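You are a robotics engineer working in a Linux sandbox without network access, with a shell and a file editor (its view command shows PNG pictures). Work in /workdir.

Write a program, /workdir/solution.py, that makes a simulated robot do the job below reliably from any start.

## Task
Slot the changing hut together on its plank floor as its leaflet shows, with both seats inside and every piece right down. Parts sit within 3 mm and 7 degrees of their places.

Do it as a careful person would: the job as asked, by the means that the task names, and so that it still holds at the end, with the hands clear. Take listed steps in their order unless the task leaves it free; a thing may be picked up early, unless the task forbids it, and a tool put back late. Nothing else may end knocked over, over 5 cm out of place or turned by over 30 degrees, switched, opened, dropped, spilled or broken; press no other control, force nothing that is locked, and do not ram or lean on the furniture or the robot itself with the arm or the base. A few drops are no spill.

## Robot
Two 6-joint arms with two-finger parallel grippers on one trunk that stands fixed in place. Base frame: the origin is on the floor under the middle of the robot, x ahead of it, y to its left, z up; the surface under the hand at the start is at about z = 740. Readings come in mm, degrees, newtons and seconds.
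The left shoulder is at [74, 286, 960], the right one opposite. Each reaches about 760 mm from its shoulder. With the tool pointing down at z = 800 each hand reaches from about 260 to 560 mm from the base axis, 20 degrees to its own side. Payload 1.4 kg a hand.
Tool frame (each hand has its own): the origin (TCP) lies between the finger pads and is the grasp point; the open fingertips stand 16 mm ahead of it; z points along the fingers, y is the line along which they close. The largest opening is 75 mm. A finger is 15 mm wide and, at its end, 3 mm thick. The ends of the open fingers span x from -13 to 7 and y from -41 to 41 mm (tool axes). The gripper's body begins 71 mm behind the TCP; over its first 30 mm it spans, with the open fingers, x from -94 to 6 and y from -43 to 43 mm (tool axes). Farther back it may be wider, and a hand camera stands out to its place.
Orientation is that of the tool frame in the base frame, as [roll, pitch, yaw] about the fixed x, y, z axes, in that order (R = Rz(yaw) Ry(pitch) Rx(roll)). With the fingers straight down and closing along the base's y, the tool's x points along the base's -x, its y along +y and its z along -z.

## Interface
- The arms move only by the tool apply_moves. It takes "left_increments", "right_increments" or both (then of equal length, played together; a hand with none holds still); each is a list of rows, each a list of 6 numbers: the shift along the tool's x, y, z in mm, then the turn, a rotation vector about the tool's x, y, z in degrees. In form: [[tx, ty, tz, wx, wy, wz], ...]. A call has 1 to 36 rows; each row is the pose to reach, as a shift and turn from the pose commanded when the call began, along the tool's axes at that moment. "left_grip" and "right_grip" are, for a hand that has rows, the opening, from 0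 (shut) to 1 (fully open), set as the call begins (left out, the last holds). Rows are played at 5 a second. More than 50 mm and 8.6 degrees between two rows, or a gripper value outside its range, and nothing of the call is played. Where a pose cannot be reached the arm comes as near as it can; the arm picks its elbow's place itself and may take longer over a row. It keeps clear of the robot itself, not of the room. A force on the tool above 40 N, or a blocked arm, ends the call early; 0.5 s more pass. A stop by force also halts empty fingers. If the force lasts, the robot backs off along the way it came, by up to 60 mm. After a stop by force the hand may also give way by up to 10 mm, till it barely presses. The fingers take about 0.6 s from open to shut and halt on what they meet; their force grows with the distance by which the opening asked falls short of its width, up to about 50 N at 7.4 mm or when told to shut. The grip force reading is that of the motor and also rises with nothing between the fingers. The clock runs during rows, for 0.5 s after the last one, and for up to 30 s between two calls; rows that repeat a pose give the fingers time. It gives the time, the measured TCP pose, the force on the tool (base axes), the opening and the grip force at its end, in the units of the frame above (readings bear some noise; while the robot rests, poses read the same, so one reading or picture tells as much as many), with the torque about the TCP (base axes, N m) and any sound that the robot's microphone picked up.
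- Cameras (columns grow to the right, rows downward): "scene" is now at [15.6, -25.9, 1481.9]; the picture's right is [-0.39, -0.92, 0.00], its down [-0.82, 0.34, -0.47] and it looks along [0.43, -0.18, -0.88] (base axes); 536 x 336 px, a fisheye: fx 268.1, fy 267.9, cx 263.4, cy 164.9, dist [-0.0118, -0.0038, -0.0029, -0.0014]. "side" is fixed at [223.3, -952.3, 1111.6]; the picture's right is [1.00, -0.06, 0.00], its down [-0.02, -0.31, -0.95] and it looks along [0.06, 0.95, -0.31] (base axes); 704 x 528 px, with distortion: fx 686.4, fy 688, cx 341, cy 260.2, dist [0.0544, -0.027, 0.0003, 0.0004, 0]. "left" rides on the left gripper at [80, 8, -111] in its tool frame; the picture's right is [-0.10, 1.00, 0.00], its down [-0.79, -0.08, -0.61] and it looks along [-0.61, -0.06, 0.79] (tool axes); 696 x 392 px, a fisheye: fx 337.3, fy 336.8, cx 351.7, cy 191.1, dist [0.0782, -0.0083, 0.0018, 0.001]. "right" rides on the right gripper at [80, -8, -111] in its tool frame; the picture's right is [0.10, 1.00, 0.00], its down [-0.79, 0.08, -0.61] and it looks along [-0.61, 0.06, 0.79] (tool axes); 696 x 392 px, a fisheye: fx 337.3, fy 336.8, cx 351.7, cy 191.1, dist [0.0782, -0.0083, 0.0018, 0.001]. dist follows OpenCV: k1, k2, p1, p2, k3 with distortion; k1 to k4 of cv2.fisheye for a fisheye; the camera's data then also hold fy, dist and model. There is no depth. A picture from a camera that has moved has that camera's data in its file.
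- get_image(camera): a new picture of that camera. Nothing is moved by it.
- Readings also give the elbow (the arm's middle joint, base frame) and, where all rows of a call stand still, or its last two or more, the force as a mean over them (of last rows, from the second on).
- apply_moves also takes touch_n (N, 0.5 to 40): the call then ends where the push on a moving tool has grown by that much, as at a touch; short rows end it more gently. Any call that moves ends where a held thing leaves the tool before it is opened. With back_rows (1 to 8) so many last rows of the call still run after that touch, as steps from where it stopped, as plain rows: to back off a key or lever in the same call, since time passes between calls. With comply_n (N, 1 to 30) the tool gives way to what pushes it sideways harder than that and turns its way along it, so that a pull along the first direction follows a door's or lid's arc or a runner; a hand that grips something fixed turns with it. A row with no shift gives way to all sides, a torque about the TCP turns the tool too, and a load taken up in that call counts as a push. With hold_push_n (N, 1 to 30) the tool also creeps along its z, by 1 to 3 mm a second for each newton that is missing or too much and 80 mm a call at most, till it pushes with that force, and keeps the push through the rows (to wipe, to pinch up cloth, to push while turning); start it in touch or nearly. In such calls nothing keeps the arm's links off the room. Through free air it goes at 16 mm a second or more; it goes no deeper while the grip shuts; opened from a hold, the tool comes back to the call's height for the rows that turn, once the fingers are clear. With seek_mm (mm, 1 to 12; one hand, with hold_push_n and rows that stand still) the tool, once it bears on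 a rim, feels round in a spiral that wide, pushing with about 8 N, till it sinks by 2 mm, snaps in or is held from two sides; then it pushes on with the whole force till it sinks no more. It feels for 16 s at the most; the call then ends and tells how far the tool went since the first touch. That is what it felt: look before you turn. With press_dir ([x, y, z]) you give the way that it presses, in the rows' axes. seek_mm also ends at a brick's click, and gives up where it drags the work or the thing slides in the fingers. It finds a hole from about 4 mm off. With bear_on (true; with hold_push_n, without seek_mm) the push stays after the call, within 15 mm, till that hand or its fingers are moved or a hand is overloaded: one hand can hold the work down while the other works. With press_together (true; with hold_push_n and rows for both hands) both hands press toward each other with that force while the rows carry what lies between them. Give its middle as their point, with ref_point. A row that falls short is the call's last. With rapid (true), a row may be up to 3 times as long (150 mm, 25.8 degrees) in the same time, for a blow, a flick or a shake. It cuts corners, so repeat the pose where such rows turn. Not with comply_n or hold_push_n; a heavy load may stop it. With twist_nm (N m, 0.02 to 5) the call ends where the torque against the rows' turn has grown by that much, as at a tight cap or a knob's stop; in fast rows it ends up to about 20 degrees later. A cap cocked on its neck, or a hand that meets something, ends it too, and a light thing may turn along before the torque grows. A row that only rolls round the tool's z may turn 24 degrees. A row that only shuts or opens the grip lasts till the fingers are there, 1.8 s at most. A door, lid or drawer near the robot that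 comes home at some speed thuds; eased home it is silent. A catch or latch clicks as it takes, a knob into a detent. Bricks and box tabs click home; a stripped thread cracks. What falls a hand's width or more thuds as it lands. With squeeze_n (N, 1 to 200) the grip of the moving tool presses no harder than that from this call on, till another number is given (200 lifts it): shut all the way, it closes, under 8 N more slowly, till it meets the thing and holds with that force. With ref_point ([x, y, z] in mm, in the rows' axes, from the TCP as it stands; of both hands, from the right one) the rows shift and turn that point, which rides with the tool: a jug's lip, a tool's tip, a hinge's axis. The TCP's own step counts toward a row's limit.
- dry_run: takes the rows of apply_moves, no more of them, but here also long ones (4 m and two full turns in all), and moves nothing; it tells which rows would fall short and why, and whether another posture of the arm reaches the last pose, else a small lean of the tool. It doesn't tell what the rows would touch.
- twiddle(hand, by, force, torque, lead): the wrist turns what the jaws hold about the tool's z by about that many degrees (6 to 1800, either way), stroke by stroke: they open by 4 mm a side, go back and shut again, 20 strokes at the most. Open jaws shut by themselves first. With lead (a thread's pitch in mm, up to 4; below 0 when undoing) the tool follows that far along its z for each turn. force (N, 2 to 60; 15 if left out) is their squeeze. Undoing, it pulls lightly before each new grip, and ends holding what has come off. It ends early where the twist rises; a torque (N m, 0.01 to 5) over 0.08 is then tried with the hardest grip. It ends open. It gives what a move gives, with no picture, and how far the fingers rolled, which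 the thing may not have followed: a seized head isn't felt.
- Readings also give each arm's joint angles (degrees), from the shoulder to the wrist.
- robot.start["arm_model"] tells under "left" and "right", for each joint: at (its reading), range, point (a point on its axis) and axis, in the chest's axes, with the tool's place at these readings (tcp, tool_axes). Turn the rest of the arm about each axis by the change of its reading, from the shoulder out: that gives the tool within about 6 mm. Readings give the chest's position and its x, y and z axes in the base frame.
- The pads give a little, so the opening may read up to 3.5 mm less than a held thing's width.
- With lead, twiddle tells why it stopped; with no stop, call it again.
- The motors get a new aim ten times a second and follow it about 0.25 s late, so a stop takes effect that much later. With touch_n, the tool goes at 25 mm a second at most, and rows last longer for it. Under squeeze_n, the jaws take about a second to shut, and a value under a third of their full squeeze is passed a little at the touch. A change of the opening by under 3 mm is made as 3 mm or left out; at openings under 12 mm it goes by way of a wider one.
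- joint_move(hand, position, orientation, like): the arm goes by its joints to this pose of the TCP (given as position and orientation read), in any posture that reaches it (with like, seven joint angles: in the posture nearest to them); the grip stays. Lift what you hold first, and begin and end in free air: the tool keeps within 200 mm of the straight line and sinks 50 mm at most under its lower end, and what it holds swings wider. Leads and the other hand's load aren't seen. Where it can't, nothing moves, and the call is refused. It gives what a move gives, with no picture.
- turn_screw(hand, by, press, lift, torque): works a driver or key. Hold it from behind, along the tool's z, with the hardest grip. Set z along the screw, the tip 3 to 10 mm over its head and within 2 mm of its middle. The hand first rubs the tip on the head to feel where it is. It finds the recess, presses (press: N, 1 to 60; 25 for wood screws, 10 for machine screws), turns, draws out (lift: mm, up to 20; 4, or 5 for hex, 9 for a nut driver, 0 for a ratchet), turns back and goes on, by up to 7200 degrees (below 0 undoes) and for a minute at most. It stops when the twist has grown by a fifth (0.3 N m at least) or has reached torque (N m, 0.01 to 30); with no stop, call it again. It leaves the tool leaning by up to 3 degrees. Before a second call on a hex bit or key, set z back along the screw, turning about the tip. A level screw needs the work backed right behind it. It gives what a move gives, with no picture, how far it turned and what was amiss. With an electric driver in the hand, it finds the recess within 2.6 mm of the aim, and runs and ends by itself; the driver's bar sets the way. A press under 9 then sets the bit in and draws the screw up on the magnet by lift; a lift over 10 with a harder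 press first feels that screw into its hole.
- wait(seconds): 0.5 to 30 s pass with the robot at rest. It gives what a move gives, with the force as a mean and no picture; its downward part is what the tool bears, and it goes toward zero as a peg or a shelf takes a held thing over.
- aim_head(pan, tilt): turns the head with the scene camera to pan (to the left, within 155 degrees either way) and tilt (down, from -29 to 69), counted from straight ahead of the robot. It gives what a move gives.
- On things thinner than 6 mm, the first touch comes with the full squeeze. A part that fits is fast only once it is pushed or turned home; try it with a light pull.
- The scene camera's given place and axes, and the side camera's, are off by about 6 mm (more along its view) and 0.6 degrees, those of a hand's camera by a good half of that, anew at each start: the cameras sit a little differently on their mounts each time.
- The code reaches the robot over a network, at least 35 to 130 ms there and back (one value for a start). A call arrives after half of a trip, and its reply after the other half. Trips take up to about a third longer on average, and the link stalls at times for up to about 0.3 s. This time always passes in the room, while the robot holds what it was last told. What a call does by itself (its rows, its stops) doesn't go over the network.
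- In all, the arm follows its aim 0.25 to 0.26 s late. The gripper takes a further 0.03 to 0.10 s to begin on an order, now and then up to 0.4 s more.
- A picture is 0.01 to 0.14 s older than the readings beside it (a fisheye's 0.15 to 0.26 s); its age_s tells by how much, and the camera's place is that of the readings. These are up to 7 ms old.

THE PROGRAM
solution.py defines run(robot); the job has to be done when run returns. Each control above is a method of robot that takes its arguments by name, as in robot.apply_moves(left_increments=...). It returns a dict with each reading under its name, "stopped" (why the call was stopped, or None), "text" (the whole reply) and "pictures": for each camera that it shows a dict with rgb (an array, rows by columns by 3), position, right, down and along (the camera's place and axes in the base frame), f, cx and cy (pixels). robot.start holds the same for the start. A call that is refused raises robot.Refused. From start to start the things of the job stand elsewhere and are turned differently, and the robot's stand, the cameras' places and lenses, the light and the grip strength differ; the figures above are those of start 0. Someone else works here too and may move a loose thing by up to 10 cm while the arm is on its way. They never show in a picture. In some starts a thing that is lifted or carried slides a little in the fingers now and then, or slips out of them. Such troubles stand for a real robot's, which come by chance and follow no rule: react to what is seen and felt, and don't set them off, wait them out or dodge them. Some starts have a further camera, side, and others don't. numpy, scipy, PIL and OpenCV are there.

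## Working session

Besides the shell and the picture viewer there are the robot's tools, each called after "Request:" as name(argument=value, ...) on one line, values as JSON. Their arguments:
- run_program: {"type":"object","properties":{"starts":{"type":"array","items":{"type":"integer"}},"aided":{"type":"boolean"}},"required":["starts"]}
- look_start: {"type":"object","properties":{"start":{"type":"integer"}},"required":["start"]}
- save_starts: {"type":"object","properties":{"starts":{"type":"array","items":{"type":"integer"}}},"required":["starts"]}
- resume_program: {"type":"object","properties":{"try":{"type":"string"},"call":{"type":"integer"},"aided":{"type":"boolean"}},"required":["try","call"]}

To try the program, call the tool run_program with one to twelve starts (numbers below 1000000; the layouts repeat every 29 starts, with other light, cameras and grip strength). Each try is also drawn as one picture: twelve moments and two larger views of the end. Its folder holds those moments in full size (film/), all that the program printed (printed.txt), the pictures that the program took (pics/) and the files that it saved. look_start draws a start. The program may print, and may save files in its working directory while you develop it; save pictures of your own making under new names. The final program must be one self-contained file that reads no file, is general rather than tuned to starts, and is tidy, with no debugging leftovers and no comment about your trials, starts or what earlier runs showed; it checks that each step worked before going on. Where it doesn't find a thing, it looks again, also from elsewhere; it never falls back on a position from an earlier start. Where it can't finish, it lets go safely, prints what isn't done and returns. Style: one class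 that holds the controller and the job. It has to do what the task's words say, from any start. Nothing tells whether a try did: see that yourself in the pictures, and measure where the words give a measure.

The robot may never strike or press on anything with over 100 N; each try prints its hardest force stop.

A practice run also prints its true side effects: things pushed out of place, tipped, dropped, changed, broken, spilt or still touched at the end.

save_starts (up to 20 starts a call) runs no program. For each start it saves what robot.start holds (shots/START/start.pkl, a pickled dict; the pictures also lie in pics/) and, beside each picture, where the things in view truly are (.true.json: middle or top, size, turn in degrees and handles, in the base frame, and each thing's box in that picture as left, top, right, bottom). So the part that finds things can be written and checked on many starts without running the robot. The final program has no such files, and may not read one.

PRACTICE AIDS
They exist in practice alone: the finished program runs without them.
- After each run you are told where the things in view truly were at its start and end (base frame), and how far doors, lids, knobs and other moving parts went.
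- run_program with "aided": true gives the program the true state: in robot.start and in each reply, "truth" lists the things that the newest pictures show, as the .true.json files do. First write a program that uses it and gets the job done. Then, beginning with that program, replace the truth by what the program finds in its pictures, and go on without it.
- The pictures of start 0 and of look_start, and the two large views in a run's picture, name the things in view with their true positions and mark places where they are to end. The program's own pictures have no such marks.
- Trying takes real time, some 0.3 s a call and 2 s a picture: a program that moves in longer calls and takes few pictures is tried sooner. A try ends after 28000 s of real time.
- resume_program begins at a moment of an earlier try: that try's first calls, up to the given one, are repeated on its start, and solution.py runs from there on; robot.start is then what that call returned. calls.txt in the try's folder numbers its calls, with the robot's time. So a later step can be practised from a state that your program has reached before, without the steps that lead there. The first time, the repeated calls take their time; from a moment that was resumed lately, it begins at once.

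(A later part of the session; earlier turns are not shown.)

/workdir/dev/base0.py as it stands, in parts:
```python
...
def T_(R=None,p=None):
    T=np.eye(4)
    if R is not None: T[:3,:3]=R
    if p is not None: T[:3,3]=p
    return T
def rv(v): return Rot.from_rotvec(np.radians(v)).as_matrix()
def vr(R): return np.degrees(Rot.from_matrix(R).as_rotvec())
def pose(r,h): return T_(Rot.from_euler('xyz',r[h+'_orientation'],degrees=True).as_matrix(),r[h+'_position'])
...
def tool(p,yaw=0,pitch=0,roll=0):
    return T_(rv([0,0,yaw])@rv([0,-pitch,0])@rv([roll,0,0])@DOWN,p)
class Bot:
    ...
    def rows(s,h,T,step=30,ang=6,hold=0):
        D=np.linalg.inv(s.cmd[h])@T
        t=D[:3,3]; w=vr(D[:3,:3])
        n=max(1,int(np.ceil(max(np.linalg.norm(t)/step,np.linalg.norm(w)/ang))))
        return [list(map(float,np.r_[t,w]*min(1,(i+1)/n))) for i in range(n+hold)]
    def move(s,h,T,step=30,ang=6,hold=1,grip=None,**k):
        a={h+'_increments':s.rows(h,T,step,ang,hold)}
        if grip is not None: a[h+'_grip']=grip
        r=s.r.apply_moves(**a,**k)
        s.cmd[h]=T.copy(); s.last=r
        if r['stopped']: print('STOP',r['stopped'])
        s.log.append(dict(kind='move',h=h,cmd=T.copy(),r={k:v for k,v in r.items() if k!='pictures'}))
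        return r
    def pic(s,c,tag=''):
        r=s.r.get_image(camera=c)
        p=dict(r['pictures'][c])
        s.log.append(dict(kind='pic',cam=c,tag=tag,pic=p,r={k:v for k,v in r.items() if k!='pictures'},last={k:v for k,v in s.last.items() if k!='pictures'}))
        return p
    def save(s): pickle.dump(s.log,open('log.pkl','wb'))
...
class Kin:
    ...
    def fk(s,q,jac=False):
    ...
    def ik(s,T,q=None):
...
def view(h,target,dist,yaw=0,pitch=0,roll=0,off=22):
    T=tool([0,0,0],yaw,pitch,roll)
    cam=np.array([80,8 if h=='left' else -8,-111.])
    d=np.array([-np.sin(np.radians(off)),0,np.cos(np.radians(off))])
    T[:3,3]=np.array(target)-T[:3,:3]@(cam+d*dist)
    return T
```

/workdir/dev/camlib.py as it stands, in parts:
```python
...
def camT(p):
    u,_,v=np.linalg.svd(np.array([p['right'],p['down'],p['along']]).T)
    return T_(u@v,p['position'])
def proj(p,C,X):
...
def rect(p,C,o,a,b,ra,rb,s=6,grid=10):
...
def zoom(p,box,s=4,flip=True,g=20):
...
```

View /tmp/m.png

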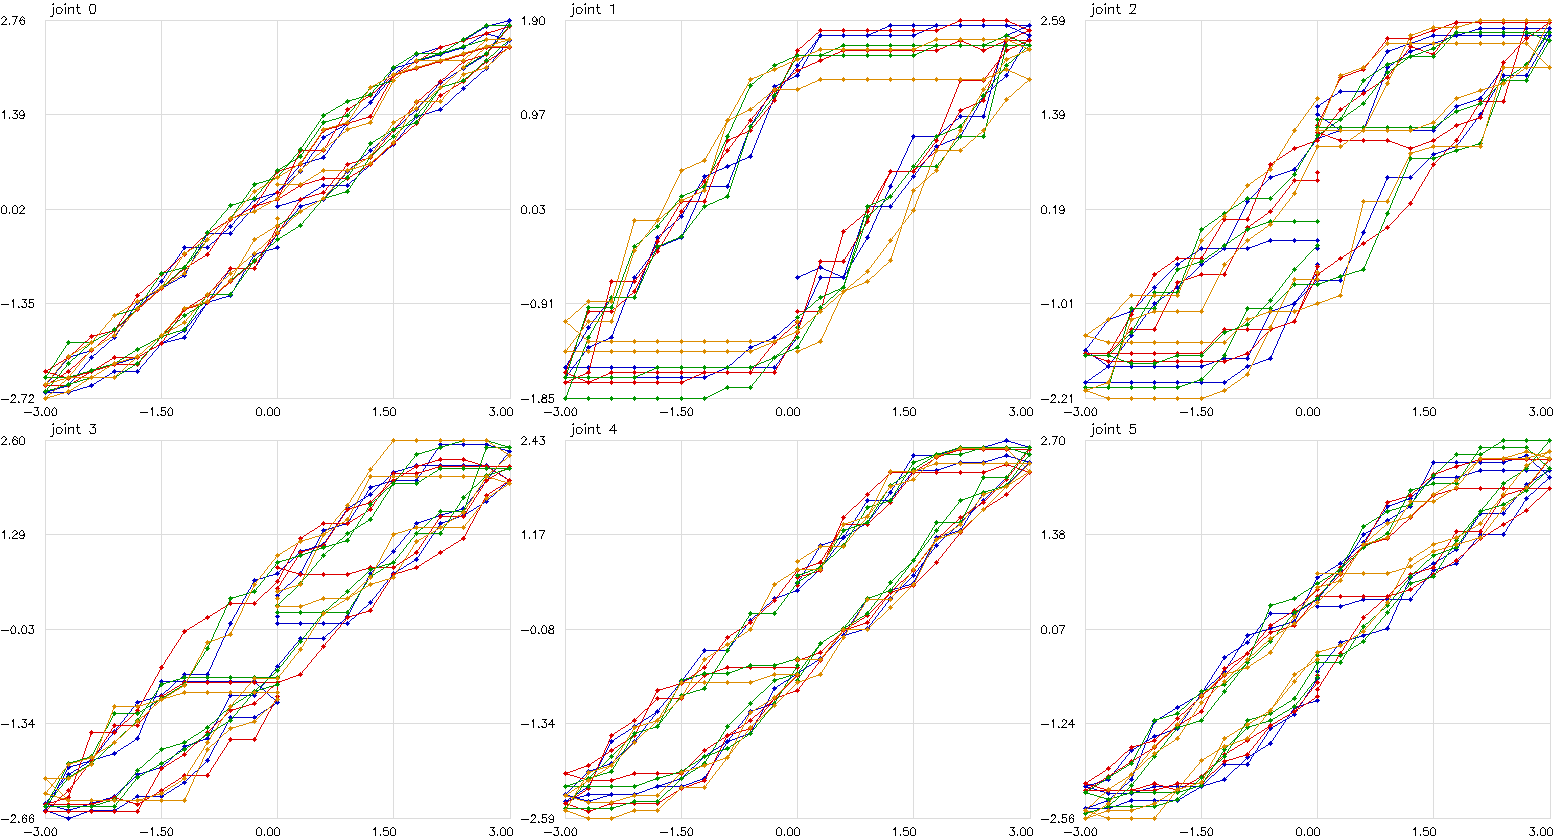

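```bash
cd /workdir && cat >> dev/base0.py <<'EOF'
def play(b,h,Ts,**k):
    I=np.linalg.inv(b.cmd[h]); rows=[]
    for T in Ts:
        D=I@T; rows.append(list(map(float,np.r_[D[:3,3],vr(D[:3,:3])])))
    r=b.r.apply_moves(**{h+'_increments':rows},**k)
    b.cmd[h]=Ts[-1].copy(); b.last=r
    if r['stopped'] or 'out of reach' in r['text']: print('STOP',r['stopped'],[x for x in r['text'].split('\n') if 'reach' in x])
    return r
def qread(k,r,h):
    q=np.array(r[h+'_joint angles'])[J]; P=pose(r,h)
    C,Jm,_,_=k.fk(q,True)
    e=np.r_[P[:3,3]-C[:3,3],vr(P[:3,:3]@C[:3,:3].T)]
    return q+np.linalg.solve(Jm.T@Jm+np.eye(6),Jm.T@e)
EOF
cat > dev/e4.py <<'EOF'
def run(robot):
    t0=time.time()
    b=Bot(robot); K={h:Kin(robot.start,h) for h in('left','right')}
    b.move('left',tool([250,400,980]))
    h='right'; k=K[h]; rng=np.random.default_rng(0)
    DB=np.array([.35,1.3,.9,.7,.6,.6])
    T=tool([400,-80,890],pitch=15); q0,e=k.ik(T); b.move(h,T,hold=2)
    out={}
    sg=np.array([1,1,1,1,1,-1.])
    modes={'plain':None}
    for A0,A1,n,per in((2,.5,12,1),(3,.5,20,1),(2,.8,30,1),(1.5,1.5,16,1),(2,.5,24,2),(1.4,.7,24,2),(4,.5,30,1)):
        modes[(A0,A1,n,per)]=[a*(1 if (i//per)%2 else -1) for i,a in enumerate(np.linspace(A0,A1,n))]
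    for m,seq in modes.items():
        E=[]
        for i in range(12):
            q=q0+rng.uniform(-.8,.8,6)
            Ts=[k.fk(q+a*DB*sg) for a in (seq or [])]+[k.fk(q)]
            r=play(b,h,Ts); qm=qread(k,r,h)
            tip=lambda T:(T@[0,0,100,1])[:3]
            E.append(np.r_[qm-q,tip(pose(r,h))-tip(k.fk(q))])
        E=np.array(E); print(m,'\n mean',E.mean(0),'\n std ',E.std(0),round(time.time()-t0))
    # repeated run-ups
    for n,d in((4,10),(10,10),(3,20)):
        E=[]
        for i in range(10):
            Tt=T.copy(); Tt[:3,3]+=rng.uniform(-2,2,3); q,_=k.ik(Tt,q0)
            U=Tt.copy();U[2,3]+=d; qu,_=k.ik(U,q0); dq=q-qu
            s=np.where(np.abs(dq)>.1,np.sign(dq),1); qu=q-s*np.maximum(np.abs(dq),1.)
            Ts=[k.fk(qu-s*DB)]*3+[k.fk(qu+(q-qu)*f+s*DB) for f in np.linspace(0,1,n+1)]
            r=play(b,h,Ts); qm=qread(k,r,h)
            E.append(np.r_[qm-q,tip(pose(r,h))-tip(k.fk(q))])
        E=np.array(E); print('runup',n,d,dq,'\n mean',E.mean(0),'\n std ',E.std(0),round(time.time()-t0))
EOF
cat dev/base0.py dev/e4.py > solution.py
```

```text
(no output)
```

Request:
run_program(starts=[15], aided=true)

```text
start 15: the program crashed; ended at 14 s after 15 calls; force stops 0; side effects: none; picture: runs/006_start15/film.png
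truly, at the start (base frame, mm): cabin seat middle [216.0, -116.0, 760.0], turned 113.0 degrees; cabin seat middle [190.0, -243.0, 760.0], turned 16.0 degrees; striped gable middle [420.0, 190.0, 809.0], turned 0.0 degrees; striped gable middle [420.0, 240.0, 809.0], turned 0.0 degrees; striped gable middle [420.0, 290.0, 809.0], turned 0.0 degrees; plain cabin wall middle [475.0, -225.0, 787.0], turned -90.0 degrees; doorway wall middle [428.0, -225.0, 787.0], turned -90.0 degrees; pink cabin door middle [305.0, 190.0, 783.0], turned 0.0 degrees; purple cabin door middle [305.0, 240.0, 783.0], turned 0.0 degrees; picket fence middle [225.0, 200.0, 772.0], turned -90.0 degrees; picket fence middle [225.0, 290.0, 772.0], turned -90.0 degrees; cabin roof middle [322.0, -225.0, 776.0], turned -90.0 degrees; pennant flag middle [305.0, 325.0, 779.0], turned 90.0 degrees; plank floor middle [360.0, 20.0, 754.0], turned -90.0 degrees; hut work board middle [340.0, 20.0, 750.0], turned -90.0 degrees; changing hut leaflet middle [630.0, -30.0, 873.0], turned -85.0 degrees
truly, at the end (base frame, mm): cabin seat middle [216.0, -116.0, 760.0], turned 113.0 degrees; cabin seat middle [190.0, -243.0, 760.0], turned 16.0 degrees; striped gable middle [420.0, 190.0, 809.0], turned 0.0 degrees; striped gable middle [420.0, 240.0, 809.0], turned 0.0 degrees; striped gable middle [420.0, 290.0, 809.0], turned 0.0 degrees; plain cabin wall middle [475.0, -225.0, 787.0], turned -90.0 degrees; doorway wall middle [428.0, -225.0, 787.0], turned -90.0 degrees; pink cabin door middle [305.0, 190.0, 783.0], turned 0.0 degrees; purple cabin door middle [305.0, 240.0, 783.0], turned 0.0 degrees; picket fence middle [225.0, 200.0, 772.0], turned -90.0 degrees; picket fence middle [225.0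, 290.0, 772.0], turned -90.0 degrees; cabin roof middle [322.0, -225.0, 776.0], turned -90.0 degrees; pennant flag middle [305.0, 325.0, 779.0], turned 90.0 degrees; plank floor middle [360.0, 20.0, 754.0], turned -90.0 degrees; hut work board middle [340.0, 20.0, 750.0], turned -90.0 degrees; changing hut leaflet middle [630.0, -30.0, 873.0], turned -85.0 degrees
plain 
 mean [ 0.05 -0.52  0.39 -0.03 -0.28  0.04 -1.76  0.91  1.64] 
 std  [0.16 0.43 0.46 0.54 0.34 0.44 4.12 3.52 4.39] 8
Traceback (most recent call last):
  File "solution.py", line 105, in run
    r=play(b,h,Ts); qm=qread(k,r,h)
  File "solution.py", line 79, in play
    r=b.r.apply_moves(**{h+'_increments':rows},**k)
Refused: row 2 steps farther than a row can; nothing moved
```

```bash
cd /workdir && python3 - <<'EOF'
s=open('dev/e4.py').read()
s=s.replace("sg=np.array([1,1,1,1,1,-1.])","A=k.fk(q0,True)[2]; sg=np.array([1,1,-np.sign(A[1]@A[2]),-np.sign(A[1]@A[3]),1,-np.sign(A[0]@A[5])]); print(sg)")
open('dev/e4.py','w').write(s)
EOF
cat dev/base0.py dev/e4.py > solution.py
```

```text
(no output)
```

Request:
run_program(starts=[15], aided=true)

```text
start 15: the program crashed; ended at 372 s after 87 calls; force stops 0; side effects: none; picture: runs/007_start15/film.png
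truly, at the start (base frame, mm): cabin seat middle [216.0, -116.0, 760.0], turned 113.0 degrees; cabin seat middle [190.0, -243.0, 760.0], turned 16.0 degrees; striped gable middle [420.0, 190.0, 809.0], turned 0.0 degrees; striped gable middle [420.0, 240.0, 809.0], turned 0.0 degrees; striped gable middle [420.0, 290.0, 809.0], turned 0.0 degrees; plain cabin wall middle [475.0, -225.0, 787.0], turned -90.0 degrees; doorway wall middle [428.0, -225.0, 787.0], turned -90.0 degrees; pink cabin door middle [305.0, 190.0, 783.0], turned 0.0 degrees; purple cabin door middle [305.0, 240.0, 783.0], turned 0.0 degrees; picket fence middle [225.0, 200.0, 772.0], turned -90.0 degrees; picket fence middle [225.0, 290.0, 772.0], turned -90.0 degrees; cabin roof middle [322.0, -225.0, 776.0], turned -90.0 degrees; pennant flag middle [305.0, 325.0, 779.0], turned 90.0 degrees; plank floor middle [360.0, 20.0, 754.0], turned -90.0 degrees; hut work board middle [340.0, 20.0, 750.0], turned -90.0 degrees; changing hut leaflet middle [630.0, -30.0, 873.0], turned -85.0 degrees
truly, at the end (base frame, mm): cabin seat middle [216.0, -116.0, 760.0], turned 113.0 degrees; cabin seat middle [190.0, -243.0, 760.0], turned 16.0 degrees; striped gable middle [420.0, 190.0, 809.0], turned 0.0 degrees; striped gable middle [420.0, 240.0, 809.0], turned 0.0 degrees; striped gable middle [420.0, 290.0, 809.0], turned 0.0 degrees; plain cabin wall middle [475.0, -225.0, 787.0], turned -90.0 degrees; doorway wall middle [428.0, -225.0, 787.0], turned -90.0 degrees; pink cabin door middle [305.0, 190.0, 783.0], turned 0.0 degrees; purple cabin door middle [305.0, 240.0, 783.0], turned 0.0 degrees; picket fence middle [225.0, 200.0, 772.0], turned -90.0 degrees; picket fence middle [225.0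, 290.0, 772.0], turned -90.0 degrees; cabin roof middle [322.0, -225.0, 776.0], turned -90.0 degrees; pennant flag middle [305.0, 325.0, 779.0], turned 90.0 degrees; plank floor middle [360.0, 20.0, 754.0], turned -90.0 degrees; hut work board middle [340.0, 20.0, 750.0], turned -90.0 degrees; changing hut leaflet middle [630.0, -30.0, 873.0], turned -85.0 degrees
[ 1.  1. -1. -1.  1.  1.]
plain 
 mean [ 0.08 -0.58  0.23 -0.09 -0.19  0.01 -0.31  1.55  2.9 ] 
 std  [0.16 0.44 0.52 0.47 0.31 0.43 4.54 3.58 4.85] 7
(2, 0.5, 12, 1) 
 mean [-0.07 -0.07  0.29 -0.07 -0.15 -0.12 -1.3  -0.81 -0.97] 
 std  [0.24 0.25 0.23 0.12 0.19 0.3  0.97 1.95 1.46] 27
(3, 0.5, 20, 1) 
 mean [-0.02  0.09  0.2  -0.07 -0.07 -0.04 -1.17 -0.6  -1.62] 
 std  [0.11 0.14 0.2  0.13 0.08 0.08 1.17 0.75 0.96] 57
(2, 0.8, 30, 1) 
 mean [-0.08  0.04  0.09  0.01 -0.07  0.02 -0.57 -0.62 -0.77] 
 std  [0.11 0.16 0.17 0.1  0.17 0.17 0.81 0.83 0.71] 98
(1.5, 1.5, 16, 1) 
 mean [-0.05  0.18  0.13 -0.07 -0.06 -0.05 -0.85 -0.71 -1.91] 
 std  [0.17 0.31 0.19 0.18 0.19 0.18 1.76 1.86 2.5 ] 123
(2, 0.5, 24, 2) 
 mean [-0.04  0.1   0.13  0.03 -0.06 -0.07 -1.14 -0.84 -1.35] 
 std  [0.05 0.12 0.1  0.1  0.09 0.07 0.72 0.44 0.75] 158
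(1.4, 0.7, 24, 2) 
 mean [-0.05  0.19 -0.02  0.07 -0.12 -0.02 -0.84 -0.35 -1.37] 
 std  [0.07 0.07 0.09 0.09 0.09 0.08 0.79 0.41 0.54] 190
Traceback (most recent call last):
  File "solution.py", line 105, in run
    r=play(b,h,Ts); qm=qread(k,r,h)
  File "solution.py", line 79, in play
    r=b.r.apply_moves(**{h+'_increments':rows},**k)
Refused: row 2 steps farther than a row can; nothing moved
```

```bash
cd /workdir && cat >> dev/base0.py <<'EOF'
DB=np.array([.35,1.3,.9,.7,.6,.6])
def settle(b,k,h,T,n=16,A0=1.5,A1=.7,**kw):
    q,e=k.ik(T,np.array(b.last[h+'_joint angles'])[J]); A=k.fk(q,True)[2]
    sg=np.array([1,1,-np.sign(A[1]@A[2]),-np.sign(A[1]@A[3]),1,-np.sign(A[0]@A[5])])
    Ts=[k.fk(q+a*(1 if (i//2)%2 else -1)*DB*sg) for i,a in enumerate(np.linspace(A0,A1,n))]+[k.fk(q)]
    r=play(b,h,Ts,**kw)
    b.cmd[h]=pose(r,h)
    return r
def up(T,d):
    U=T.copy();U[2,3]+=d;return U
EOF
cat > dev/e5.py <<'EOF'
def run(robot):
    b=Bot(robot); K={h:Kin(robot.start,h) for h in('left','right')}
    F=np.array([410,-30,762.])
    def go(h,T,fine=False,**k):
        q,e=K[h].ik(T)
        if e>0.01: print('unreach',h,T[:3,3],q,e)
        r=b.move(h,T,**k)
        if 'out of reach' in r['text'] or r['stopped']:
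            print('OOR',h,T[:3,3],[x for x in r['text'].split('\n') if 'reach' in x]); b.cmd[h]=pose(r,h); settle(b,K[h],h,b.cmd[h])
        elif fine: settle(b,K[h],h,T)
        return r
    def pick(h,T,tag,grip=.4):
        go(h,up(T,60),True,grip=grip); go(h,T,True,step=10); b.pic(h,tag+' open')
        r=b.move(h,b.cmd[h],grip=0,hold=3); print(tag,r[h+'_finger_gap'],r[h+'_grip_force'],r[h+'_position']); b.pic(h,tag+' shut')
        go(h,up(T,40),step=5); b.pic(h,tag+' lifted')
    go('left',tool([280,330,980])); go('right',tool([280,-330,980]))
    obs=view('right',[400,30,860],200,yaw=85,pitch=55,off=27)
    go('right',up(obs,40)); go('right',obs)
    # the left gripper from two sides
    for yaw,g in((0,1),(0,0),(-90,1),(-90,.04)):
        go('left',tool([400,150,960],yaw=yaw),grip=g); go('left',tool([400,45 if yaw==0 else 110,830],yaw=yaw),True); b.pic('right','grip'); b.pic('left','own'); b.pic('side','grip')
        go('left',tool([400,100,950],yaw=yaw))
    n=0
    for tag,p,yaw,pitch,zs in(('flag',[-55,292,35],0,0,870),('fence',[-135,180,22],-90,0,865),('door',[-55,170,40],0,0,875),('gable',[60,170,88],0,10,915)):
        T=tool(F+p,yaw=yaw,pitch=pitch)
        go('left',up(T,940-T[2,3])); pick('left',T,tag); go('left',up(T,950-T[2,3]))
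        for y2 in ((0,) if tag!='flag' else(0,-90)):
            go('left',tool([400,60,950],yaw=y2,pitch=pitch)); go('left',tool([400,(30 if tag!='gable' else 45) if y2==0 else 110,zs],yaw=y2,pitch=pitch),True)
            b.pic('right',tag); b.pic('left',tag+' own')
        go('left',tool([400,100,980],pitch=20)); go('left',tool([300+n*50,450,980],pitch=20)); go('left',tool([300+n*50,450,800 if tag!='gable' else 865],pitch=20)); go('left',b.cmd['left'],grip=1); go('left',tool([300,450,980],pitch=20))
        n+=1
    go('right',up(obs,60)); go('right',tool([350,-300,950]))
    obs=view('left',[400,-70,860],230,yaw=-85,pitch=55,off=27)
    go('left',up(obs,120)); go('left',up(obs,30))
    n=0
    for tag,p,yaw,zs in(('seat',[-123,-115,5],93,880),('doorway',[68,-245,52],90,920),('wall',[115,-245,52],90,920),('roof',[-38,-215,40],90,940)):
        T=tool(F+p,yaw=yaw)
        go('right',up(T,900-T[2,3])); pick('right',T,tag,.6); go('right',up(T,910-T[2,3]))
        go('right',tool([400,-200,930],yaw=0)); go('right',tool([400,-70 if tag!='roof' else -110,zs],yaw=0),True)
        b.pic('left',tag); b.pic('right',tag+' own')
        if tag=='roof':
            go('right',tool([400,-130,990],yaw=90,pitch=15),True); b.pic('left',tag); b.pic('side',tag)
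            go('right',tool([400,-150,1010],yaw=90,pitch=60),True); b.pic('left',tag); b.pic('side',tag)
            go('right',tool([400,-130,1010],yaw=0,roll=50),True); b.pic('left',tag); b.pic('side',tag)
            break
        go('right',tool([350,-300,930])); go('right',tool([330,-470-n*15,930])); go('right',tool([330,-470-n*15,780 if tag=='seat' else 830])); go('right',b.cmd['right'],grip=1); go('right',tool([330,-470,930]))
        n+=1
    b.save()
EOF
cat dev/base0.py dev/e5.py > solution.py
```

```text
(no output)
```

Request:
run_program(starts=[25], aided=true)

```text
start 25: the program ran to its end; ended at 400 s after 216 calls; force stops 0; side effects: hut roof is still touched; picture: runs/008_start25/film.png
truly, at the start (base frame, mm): cabin seat middle [287.0, -145.0, 760.0], turned 93.0 degrees; cabin seat middle [266.0, -336.0, 760.0], turned -91.0 degrees; striped gable middle [470.0, 140.0, 809.0], turned 0.0 degrees; striped gable middle [470.0, 190.0, 809.0], turned 0.0 degrees; striped gable middle [470.0, 240.0, 809.0], turned 0.0 degrees; plain cabin wall middle [525.0, -275.0, 787.0], turned -90.0 degrees; doorway wall middle [478.0, -275.0, 787.0], turned -90.0 degrees; pink cabin door middle [355.0, 140.0, 783.0], turned 0.0 degrees; purple cabin door middle [355.0, 190.0, 783.0], turned 0.0 degrees; picket fence middle [275.0, 150.0, 772.0], turned -90.0 degrees; picket fence middle [275.0, 240.0, 772.0], turned -90.0 degrees; cabin roof middle [372.0, -275.0, 776.0], turned -90.0 degrees; pennant flag middle [355.0, 275.0, 779.0], turned 90.0 degrees; plank floor middle [410.0, -30.0, 754.0], turned -90.0 degrees; hut work board middle [390.0, -30.0, 750.0], turned -90.0 degrees; changing hut leaflet middle [714.0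, 39.0, 873.0], turned -98.0 degrees
truly, at the end (base frame, mm): cabin seat middle [351.0, -471.0, 754.0], turned 3.0 degrees; cabin seat middle [266.0, -336.0, 760.0], turned -91.0 degrees; striped gable middle [471.0, 389.0, 741.0], turned 5.0 degrees; striped gable middle [470.0, 190.0, 809.0], turned 0.0 degrees; striped gable middle [470.0, 240.0, 809.0], turned 0.0 degrees; plain cabin wall middle [334.0, -503.0, 778.0], turned -179.0 degrees; doorway wall middle [332.0, -486.0, 778.0], turned -179.0 degrees; pink cabin door middle [369.0, 432.0, 741.0], turned -87.0 degrees; purple cabin door middle [355.0, 190.0, 783.0], turned 0.0 degrees; picket fence middle [366.0, 479.0, 741.0], turned 2.0 degrees; picket fence middle [275.0, 240.0, 772.0], turned -90.0 degrees; cabin roof middle [372.0, -112.0, 993.0], turned -179.0 degrees; pennant flag middle [353.0, 276.0, 779.0], turned 90.0 degrees; hut work board middle [390.0, -30.0, 750.0], turned -90.0 degrees; plank floor middle [410.0, -30.0, 754.0], turned -90.0 degrees; changing hut leaflet middle [714.0, 39.0, 873.0], turned -98.0 degrees
flag 0.0 36.7 [360.8, 262.1, 824.6]
fence 2.5 54.4 [271.4, 149.1, 785.2]
door 2.2 53.8 [355.9, 139.0, 801.3]
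gable 2.2 53.8 [468.7, 138.2, 846.3]
seat 18.2 53.9 [285.3, -147.1, 766.6]
doorway 2.4 54.1 [478.1, -274.7, 812.3]
wall 2.4 53.8 [523.6, -275.3, 812.7]
roof 13.3 53.5 [369.8, -245.8, 802.7]
```

```bash
cd /workdir && cat > dev/sheet.py <<'EOF'
import pickle,cv2,numpy as np,sys
L=pickle.load(open(sys.argv[1],'rb')); idx=[int(a) for a in sys.argv[2:]]
if not idx: print([(i,e['cam'],e['tag']) for i,e in enumerate(L) if e['kind']=='pic']); sys.exit()
ims=[]
for i in idx:
    e=L[i]; im=e['pic']['rgb'][...,::-1]
    if e['cam'] in('left','right'): im=im[::-1,::-1]
    im=cv2.resize(im,(696,392)).copy(); cv2.putText(im,'%d %s %s'%(i,e['cam'],e['tag']),(5,20),0,0.6,(0,255,255),2); ims.append(im)
while len(ims)%2: ims.append(ims[0]*0)
cv2.imwrite('/tmp/m.png',np.vstack([np.hstack(ims[i:i+2]) for i in range(0,len(ims),2)]))
EOF
python3 dev/sheet.py runs/008_start25/log.pkl
```

```text
[(6, 'right', 'grip'), (7, 'left', 'own'), (8, 'side', 'grip'), (12, 'right', 'grip'), (13, 'left', 'own'), (14, 'side', 'grip'), (18, 'right', 'grip'), (19, 'left', 'own'), (20, 'side', 'grip'), (24, 'right', 'grip'), (25, 'left', 'own'), (26, 'side', 'grip'), (31, 'left', 'flag open'), (33, 'left', 'flag shut'), (35, 'left', 'flag lifted'), (39, 'right', 'flag'), (40, 'left', 'flag own'), (43, 'right', 'flag'), (44, 'left', 'flag own'), (53, 'left', 'fence open'), (55, 'left', 'fence shut'), (57, 'left', 'fence lifted'), (61, 'right', 'fence'), (62, 'left', 'fence own'), (71, 'left', 'door open'), (73, 'left', 'door shut'), (75, 'left', 'door lifted'), (79, 'right', 'door'), (80, 'left', 'door own'), (89, 'left', 'gable open'), (91, 'left', 'gable shut'), (93, 'left', 'gable lifted'), (97, 'right', 'gable'), (98, 'left', 'gable own'), (111, 'right', 'seat open'), (113, 'right', 'seat shut'), (115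, 'right', 'seat lifted'), (119, 'left', 'seat'), (120, 'right', 'seat own'), (129, 'right', 'doorway open'), (131, 'right', 'doorway shut'), (133, 'right', 'doorway lifted'), (137, 'left', 'doorway'), (138, 'right', 'doorway own'), (147, 'right', 'wall open'), (149, 'right', 'wall shut'), (151, 'right', 'wall lifted'), (155, 'left', 'wall'), (156, 'right', 'wall own'), (165, 'right', 'roof open'), (167, 'right', 'roof shut'), (169, 'right', 'roof lifted'), (173, 'left', 'roof'), (174, 'right', 'roof own'), (176, 'left', 'roof'), (177, 'side', 'roof'), (179, 'left', 'roof'), (180, 'side', 'roof'), (182, 'left', 'roof'), (183, 'side', 'roof')]
```

```bash
cd /workdir && python3 dev/sheet.py runs/008_start25/log.pkl 61 79 97 98 119 137 155 156 && cp /tmp/m.png /tmp/m0.png && python3 dev/sheet.py runs/008_start25/log.pkl 6 12 24 31 173 176 179 182
```

```text
(no output)
```

View /tmp/m0.png

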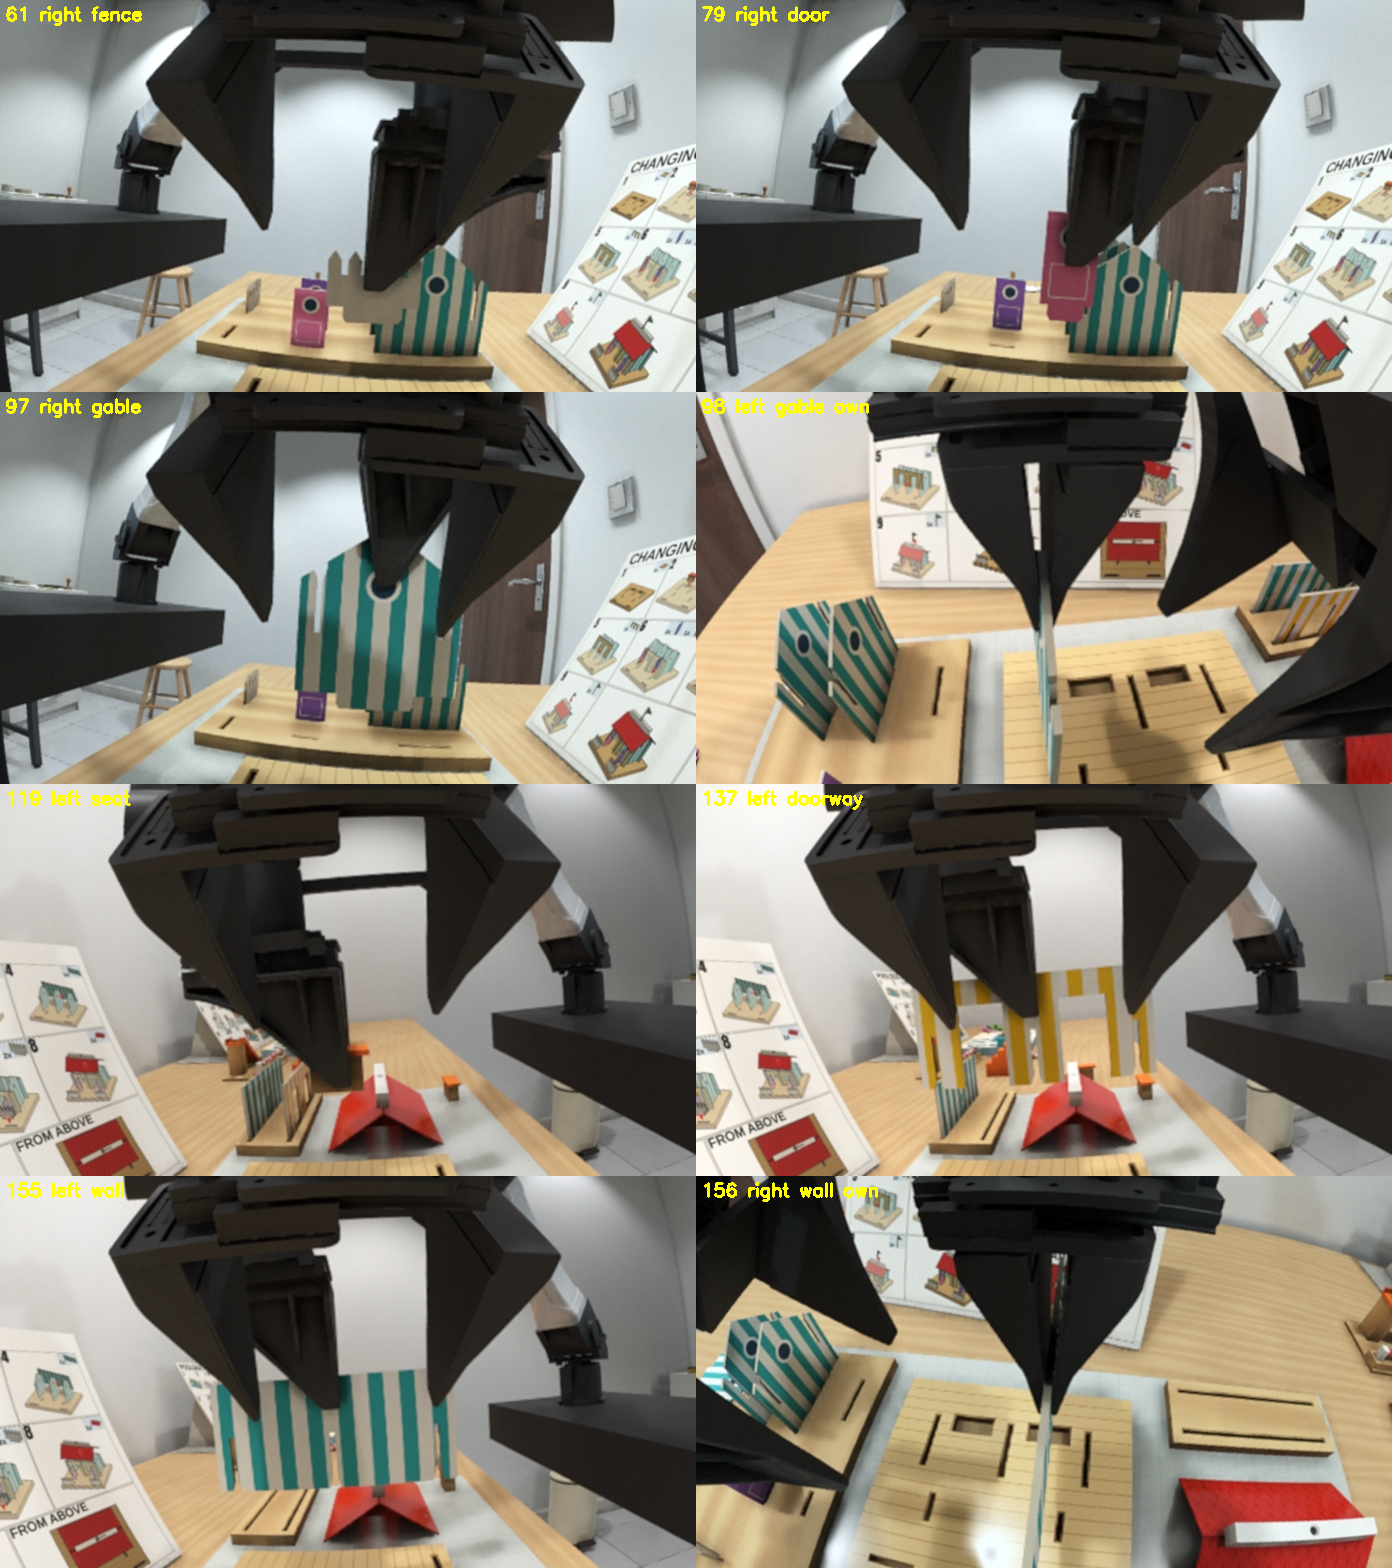

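View /tmp/m.png

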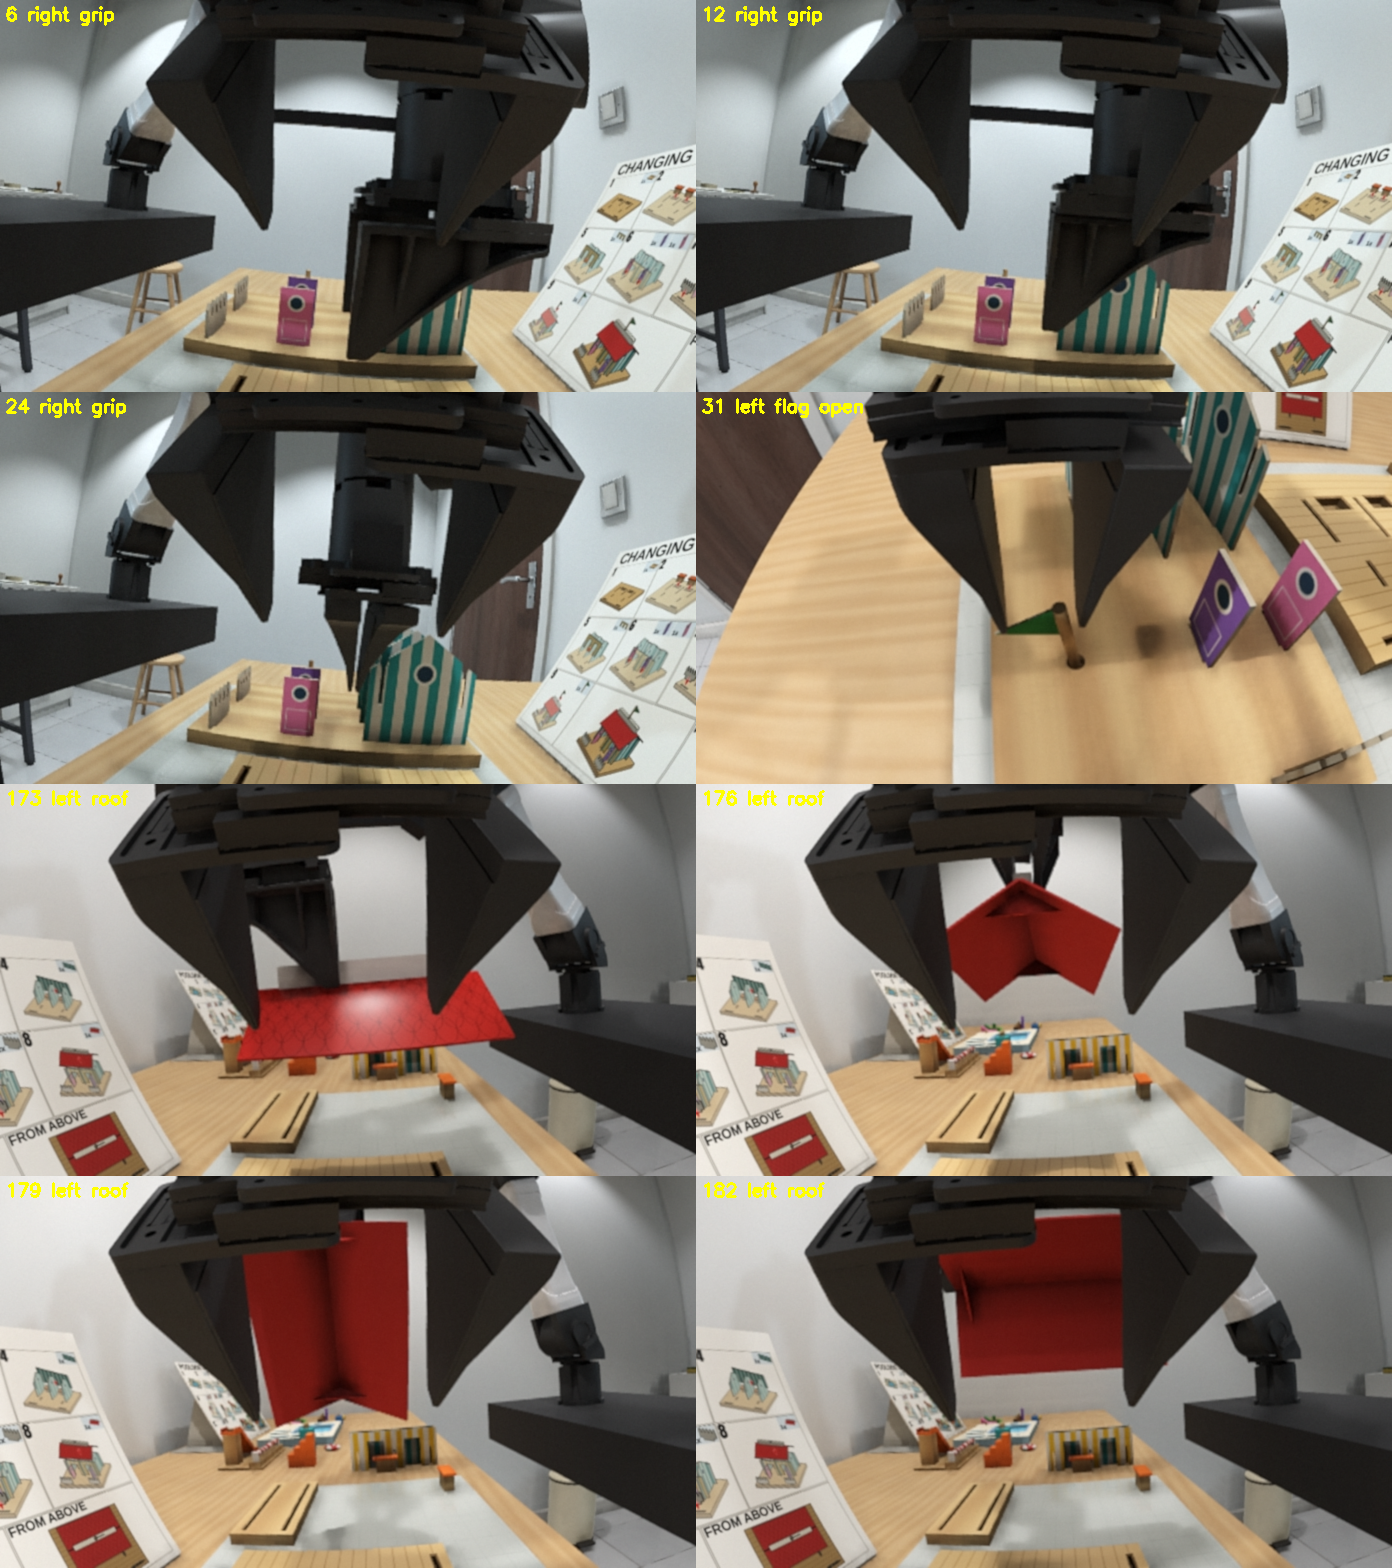

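```bash
cd /workdir && cat > /tmp/t.py <<'EOF'
exec(open('/workdir/dev/camlib.py').read())
L=pickle.load(open('/workdir/runs/008_start25/log.pkl','rb'))
M=pickle.load(open('/workdir/runs/004_start15/log.pkl','rb'))
a=[zoom(L[97]['pic'],(220,60,410,260),4,g=10),zoom(M[14]['pic'],(230,10,420,210),4,g=10)]
b=[zoom(L[61]['pic'],(268,60,378,150),7,g=10)[:,:760],zoom(L[79]['pic'],(280,60,390,195),7,g=10)[:,:760]]
b[0]=np.vstack([b[0],np.zeros((945-630,760,3),'u1')])
cv2.imwrite('/tmp/m.png',np.vstack([np.hstack(a),np.hstack(b)]))
EOF
python3 /tmp/t.py
```

```text
(no output)
```

View /tmp/m.png

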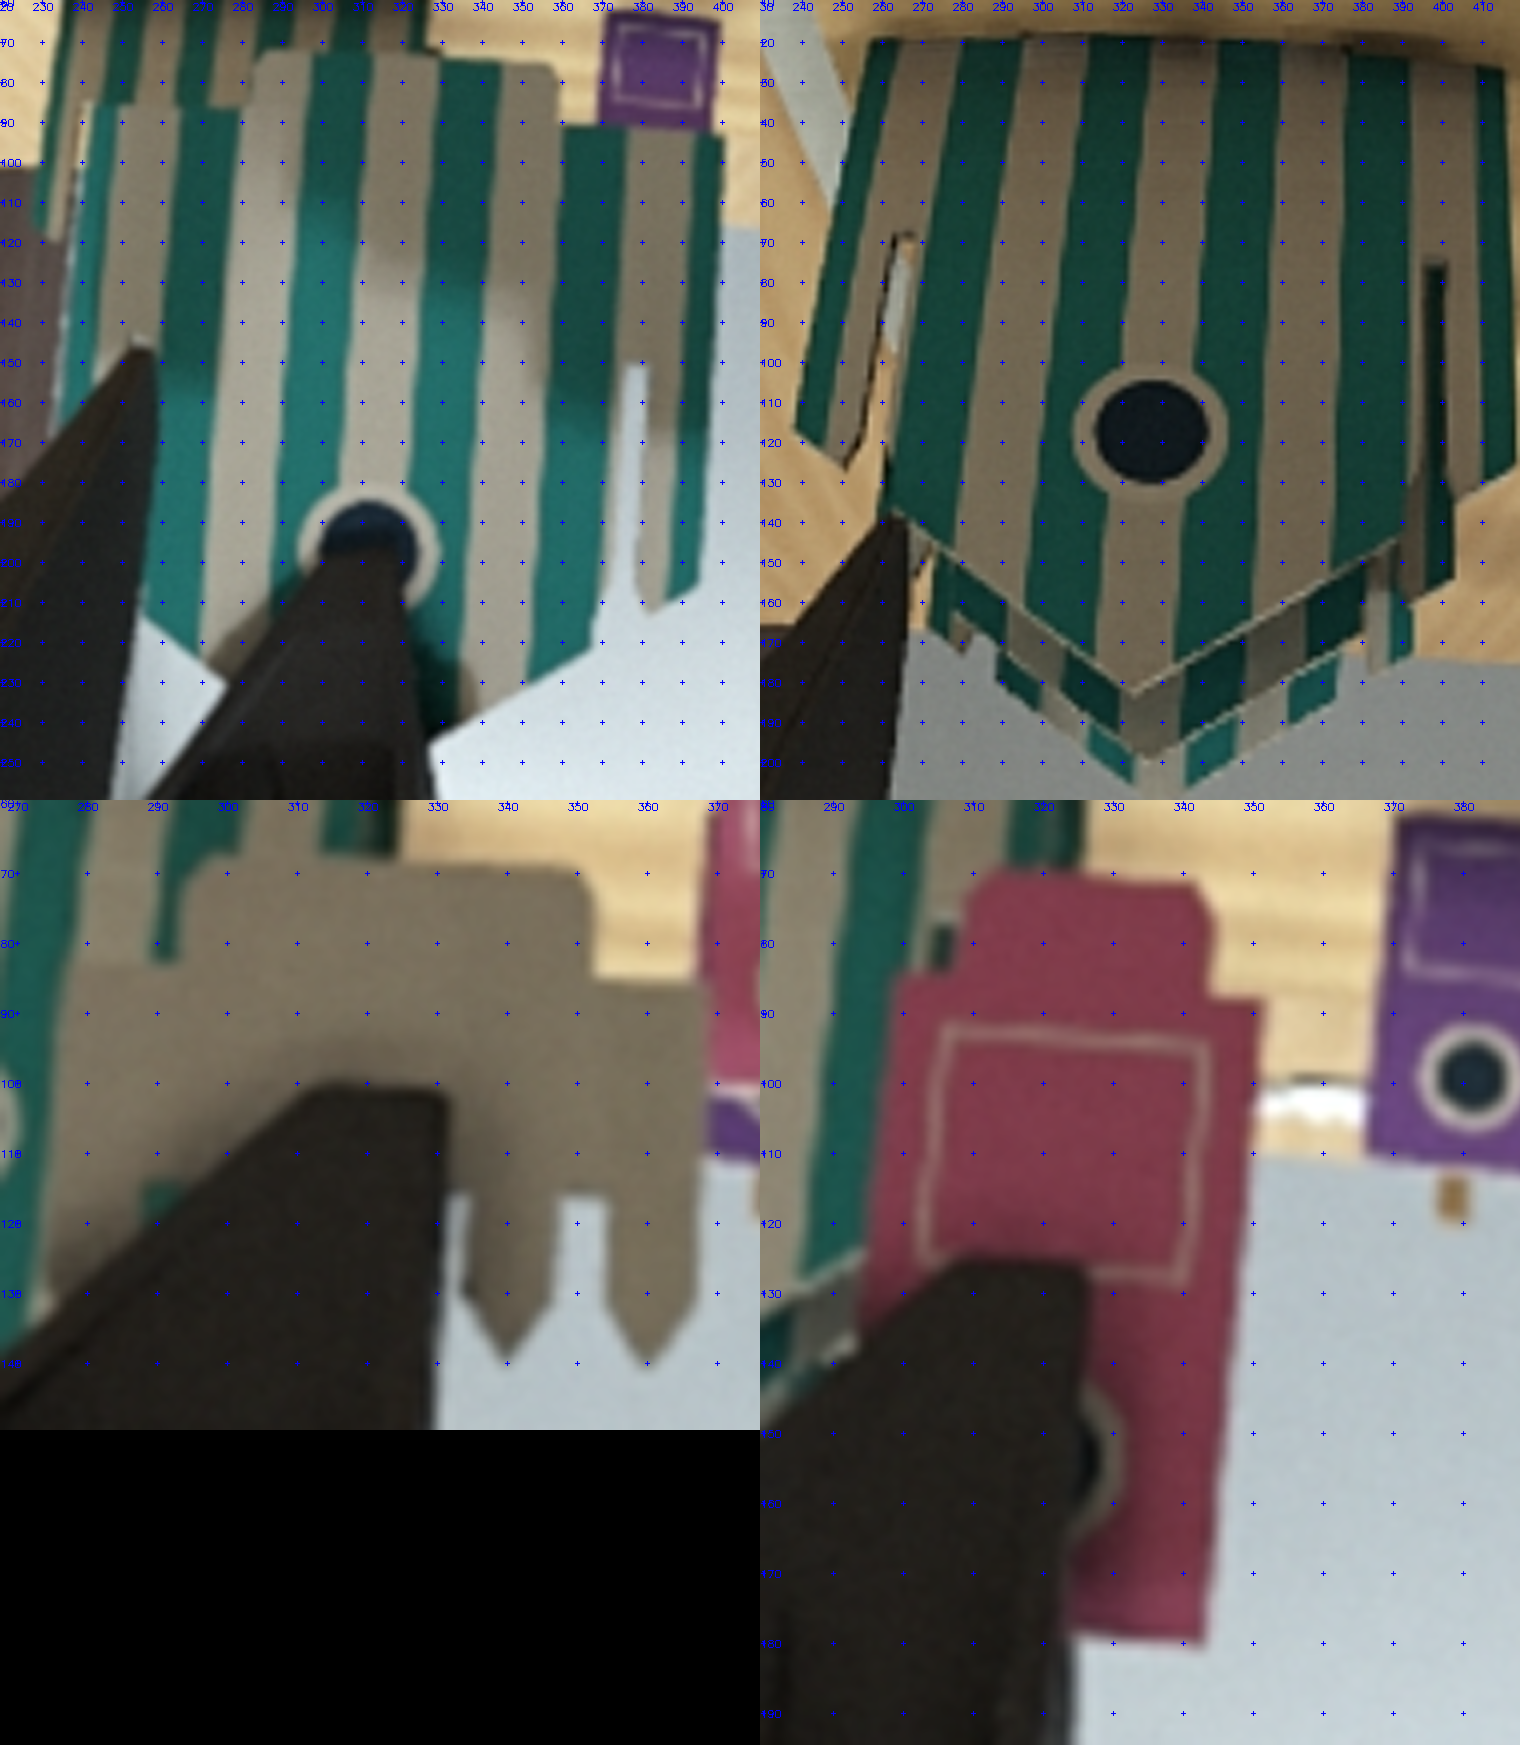

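```bash
cd /workdir && cat > /tmp/t.py <<'EOF'
exec(open('/workdir/dev/camlib.py').read())
L=pickle.load(open('/workdir/runs/008_start25/log.pkl','rb'))
M=pickle.load(open('/workdir/runs/004_start15/log.pkl','rb'))
def pnp2(p,X,U,w=0.1):
    C=camT(p); c=np.mean(X,0)
    f=lambda d:T_(rv(d[3:]),c+d[:3]-rv(d[3:])@c)@C
    r=least_squares(lambda d:np.r_[(proj(p,f(d),X)-U).ravel(),d*w*np.array([.2,.2,.2,1,1,1])],np.zeros(6))
    print('pnp',r.x,r.fun[:-6].round(1)); return f(r.x)
def P(o,xz): return np.array([[o[0]+x,o[1],o[2]+z] for x,z in xz])
o=np.array([420,188.5,760]);p=M[14]['pic']
X=np.vstack([P(o,[(52,0),(-52,0),(0,108)]),P(o+[0,50,0],[(0,108)])])
C=pnp2(p,X,[(257,19),(415,26.5),(322.5,181.5),(326,198)],.3)
a=rect(p,C,o,[1,0,0],[0,0,1],(-60,60),(-15,112),6.4)
o=np.array([400,43.5,827]);p=L[97]['pic']
C=pnp2(p,P(o,[(52,0),(-52,0),(24,-10),(-24,-10),(-52,76),(0,74)]),[(243,85.5),(400.5,93),(284,72),(358.5,75.5),(394,205),(311.5,197)],.3)
b=rect(p,C,o,[1,0,0],[0,0,1],(-60,60),(-15,112),6.4)
o=np.array([400,28.5,841]);p=L[61]['pic']
C=pnp2(p,P(o,[(28,0),(-28,0),(-24,34),(-12,34)]),[(277,82.5),(368.5,85.5),(360,141.5),(340,140.5)],.3)
c=rect(p,C,o,[1,0,0],[0,0,1],(-32,32),(-15,62),8)
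o=np.array([400,28.5,833]);p=L[79]['pic']
C=pnp2(p,P(o,[(16,0),(-16,0),(-16,56)]),[(298.5,84.5),(352,88),(343,181)],.3)
d=rect(p,C,o,[1,0,0],[0,0,1],(-32,32),(-15,62),8)
o=np.array([305,188.5,760]);p=M[22]['pic']
e=cv2.resize(zoom(p,(280,30,380,160),5,g=10),(512,616))
cv2.imwrite('/tmp/m.png',np.vstack([np.hstack([a,b]),np.hstack([c,d,e])]))
EOF
python3 /tmp/t.py
```

```text
pnp [-6.11 -2.42  0.61  0.81  1.26 -1.83] [ 0.1 -0.2 -0.1  0.1  0.  -0.   0.   0.1]
pnp [-10.53  -9.78  -4.89  -4.27   1.22   2.43] [ 0.9 -0.8 -2.  -1.2  1.7 -0.5 -1.2 -0.8 -0.6  1.4  1.2  1.8]
pnp [-4.74 -5.35  4.5   0.43  1.59  0.75] [-0.1  0.3  0.7  0.1 -0.1 -0.2 -0.4 -0.1]
pnp [-5.12 -4.72 -5.22 -0.12 -0.72  0.07] [ 0.3 -0.2 -0.4 -0.   0.1  0.2]
```

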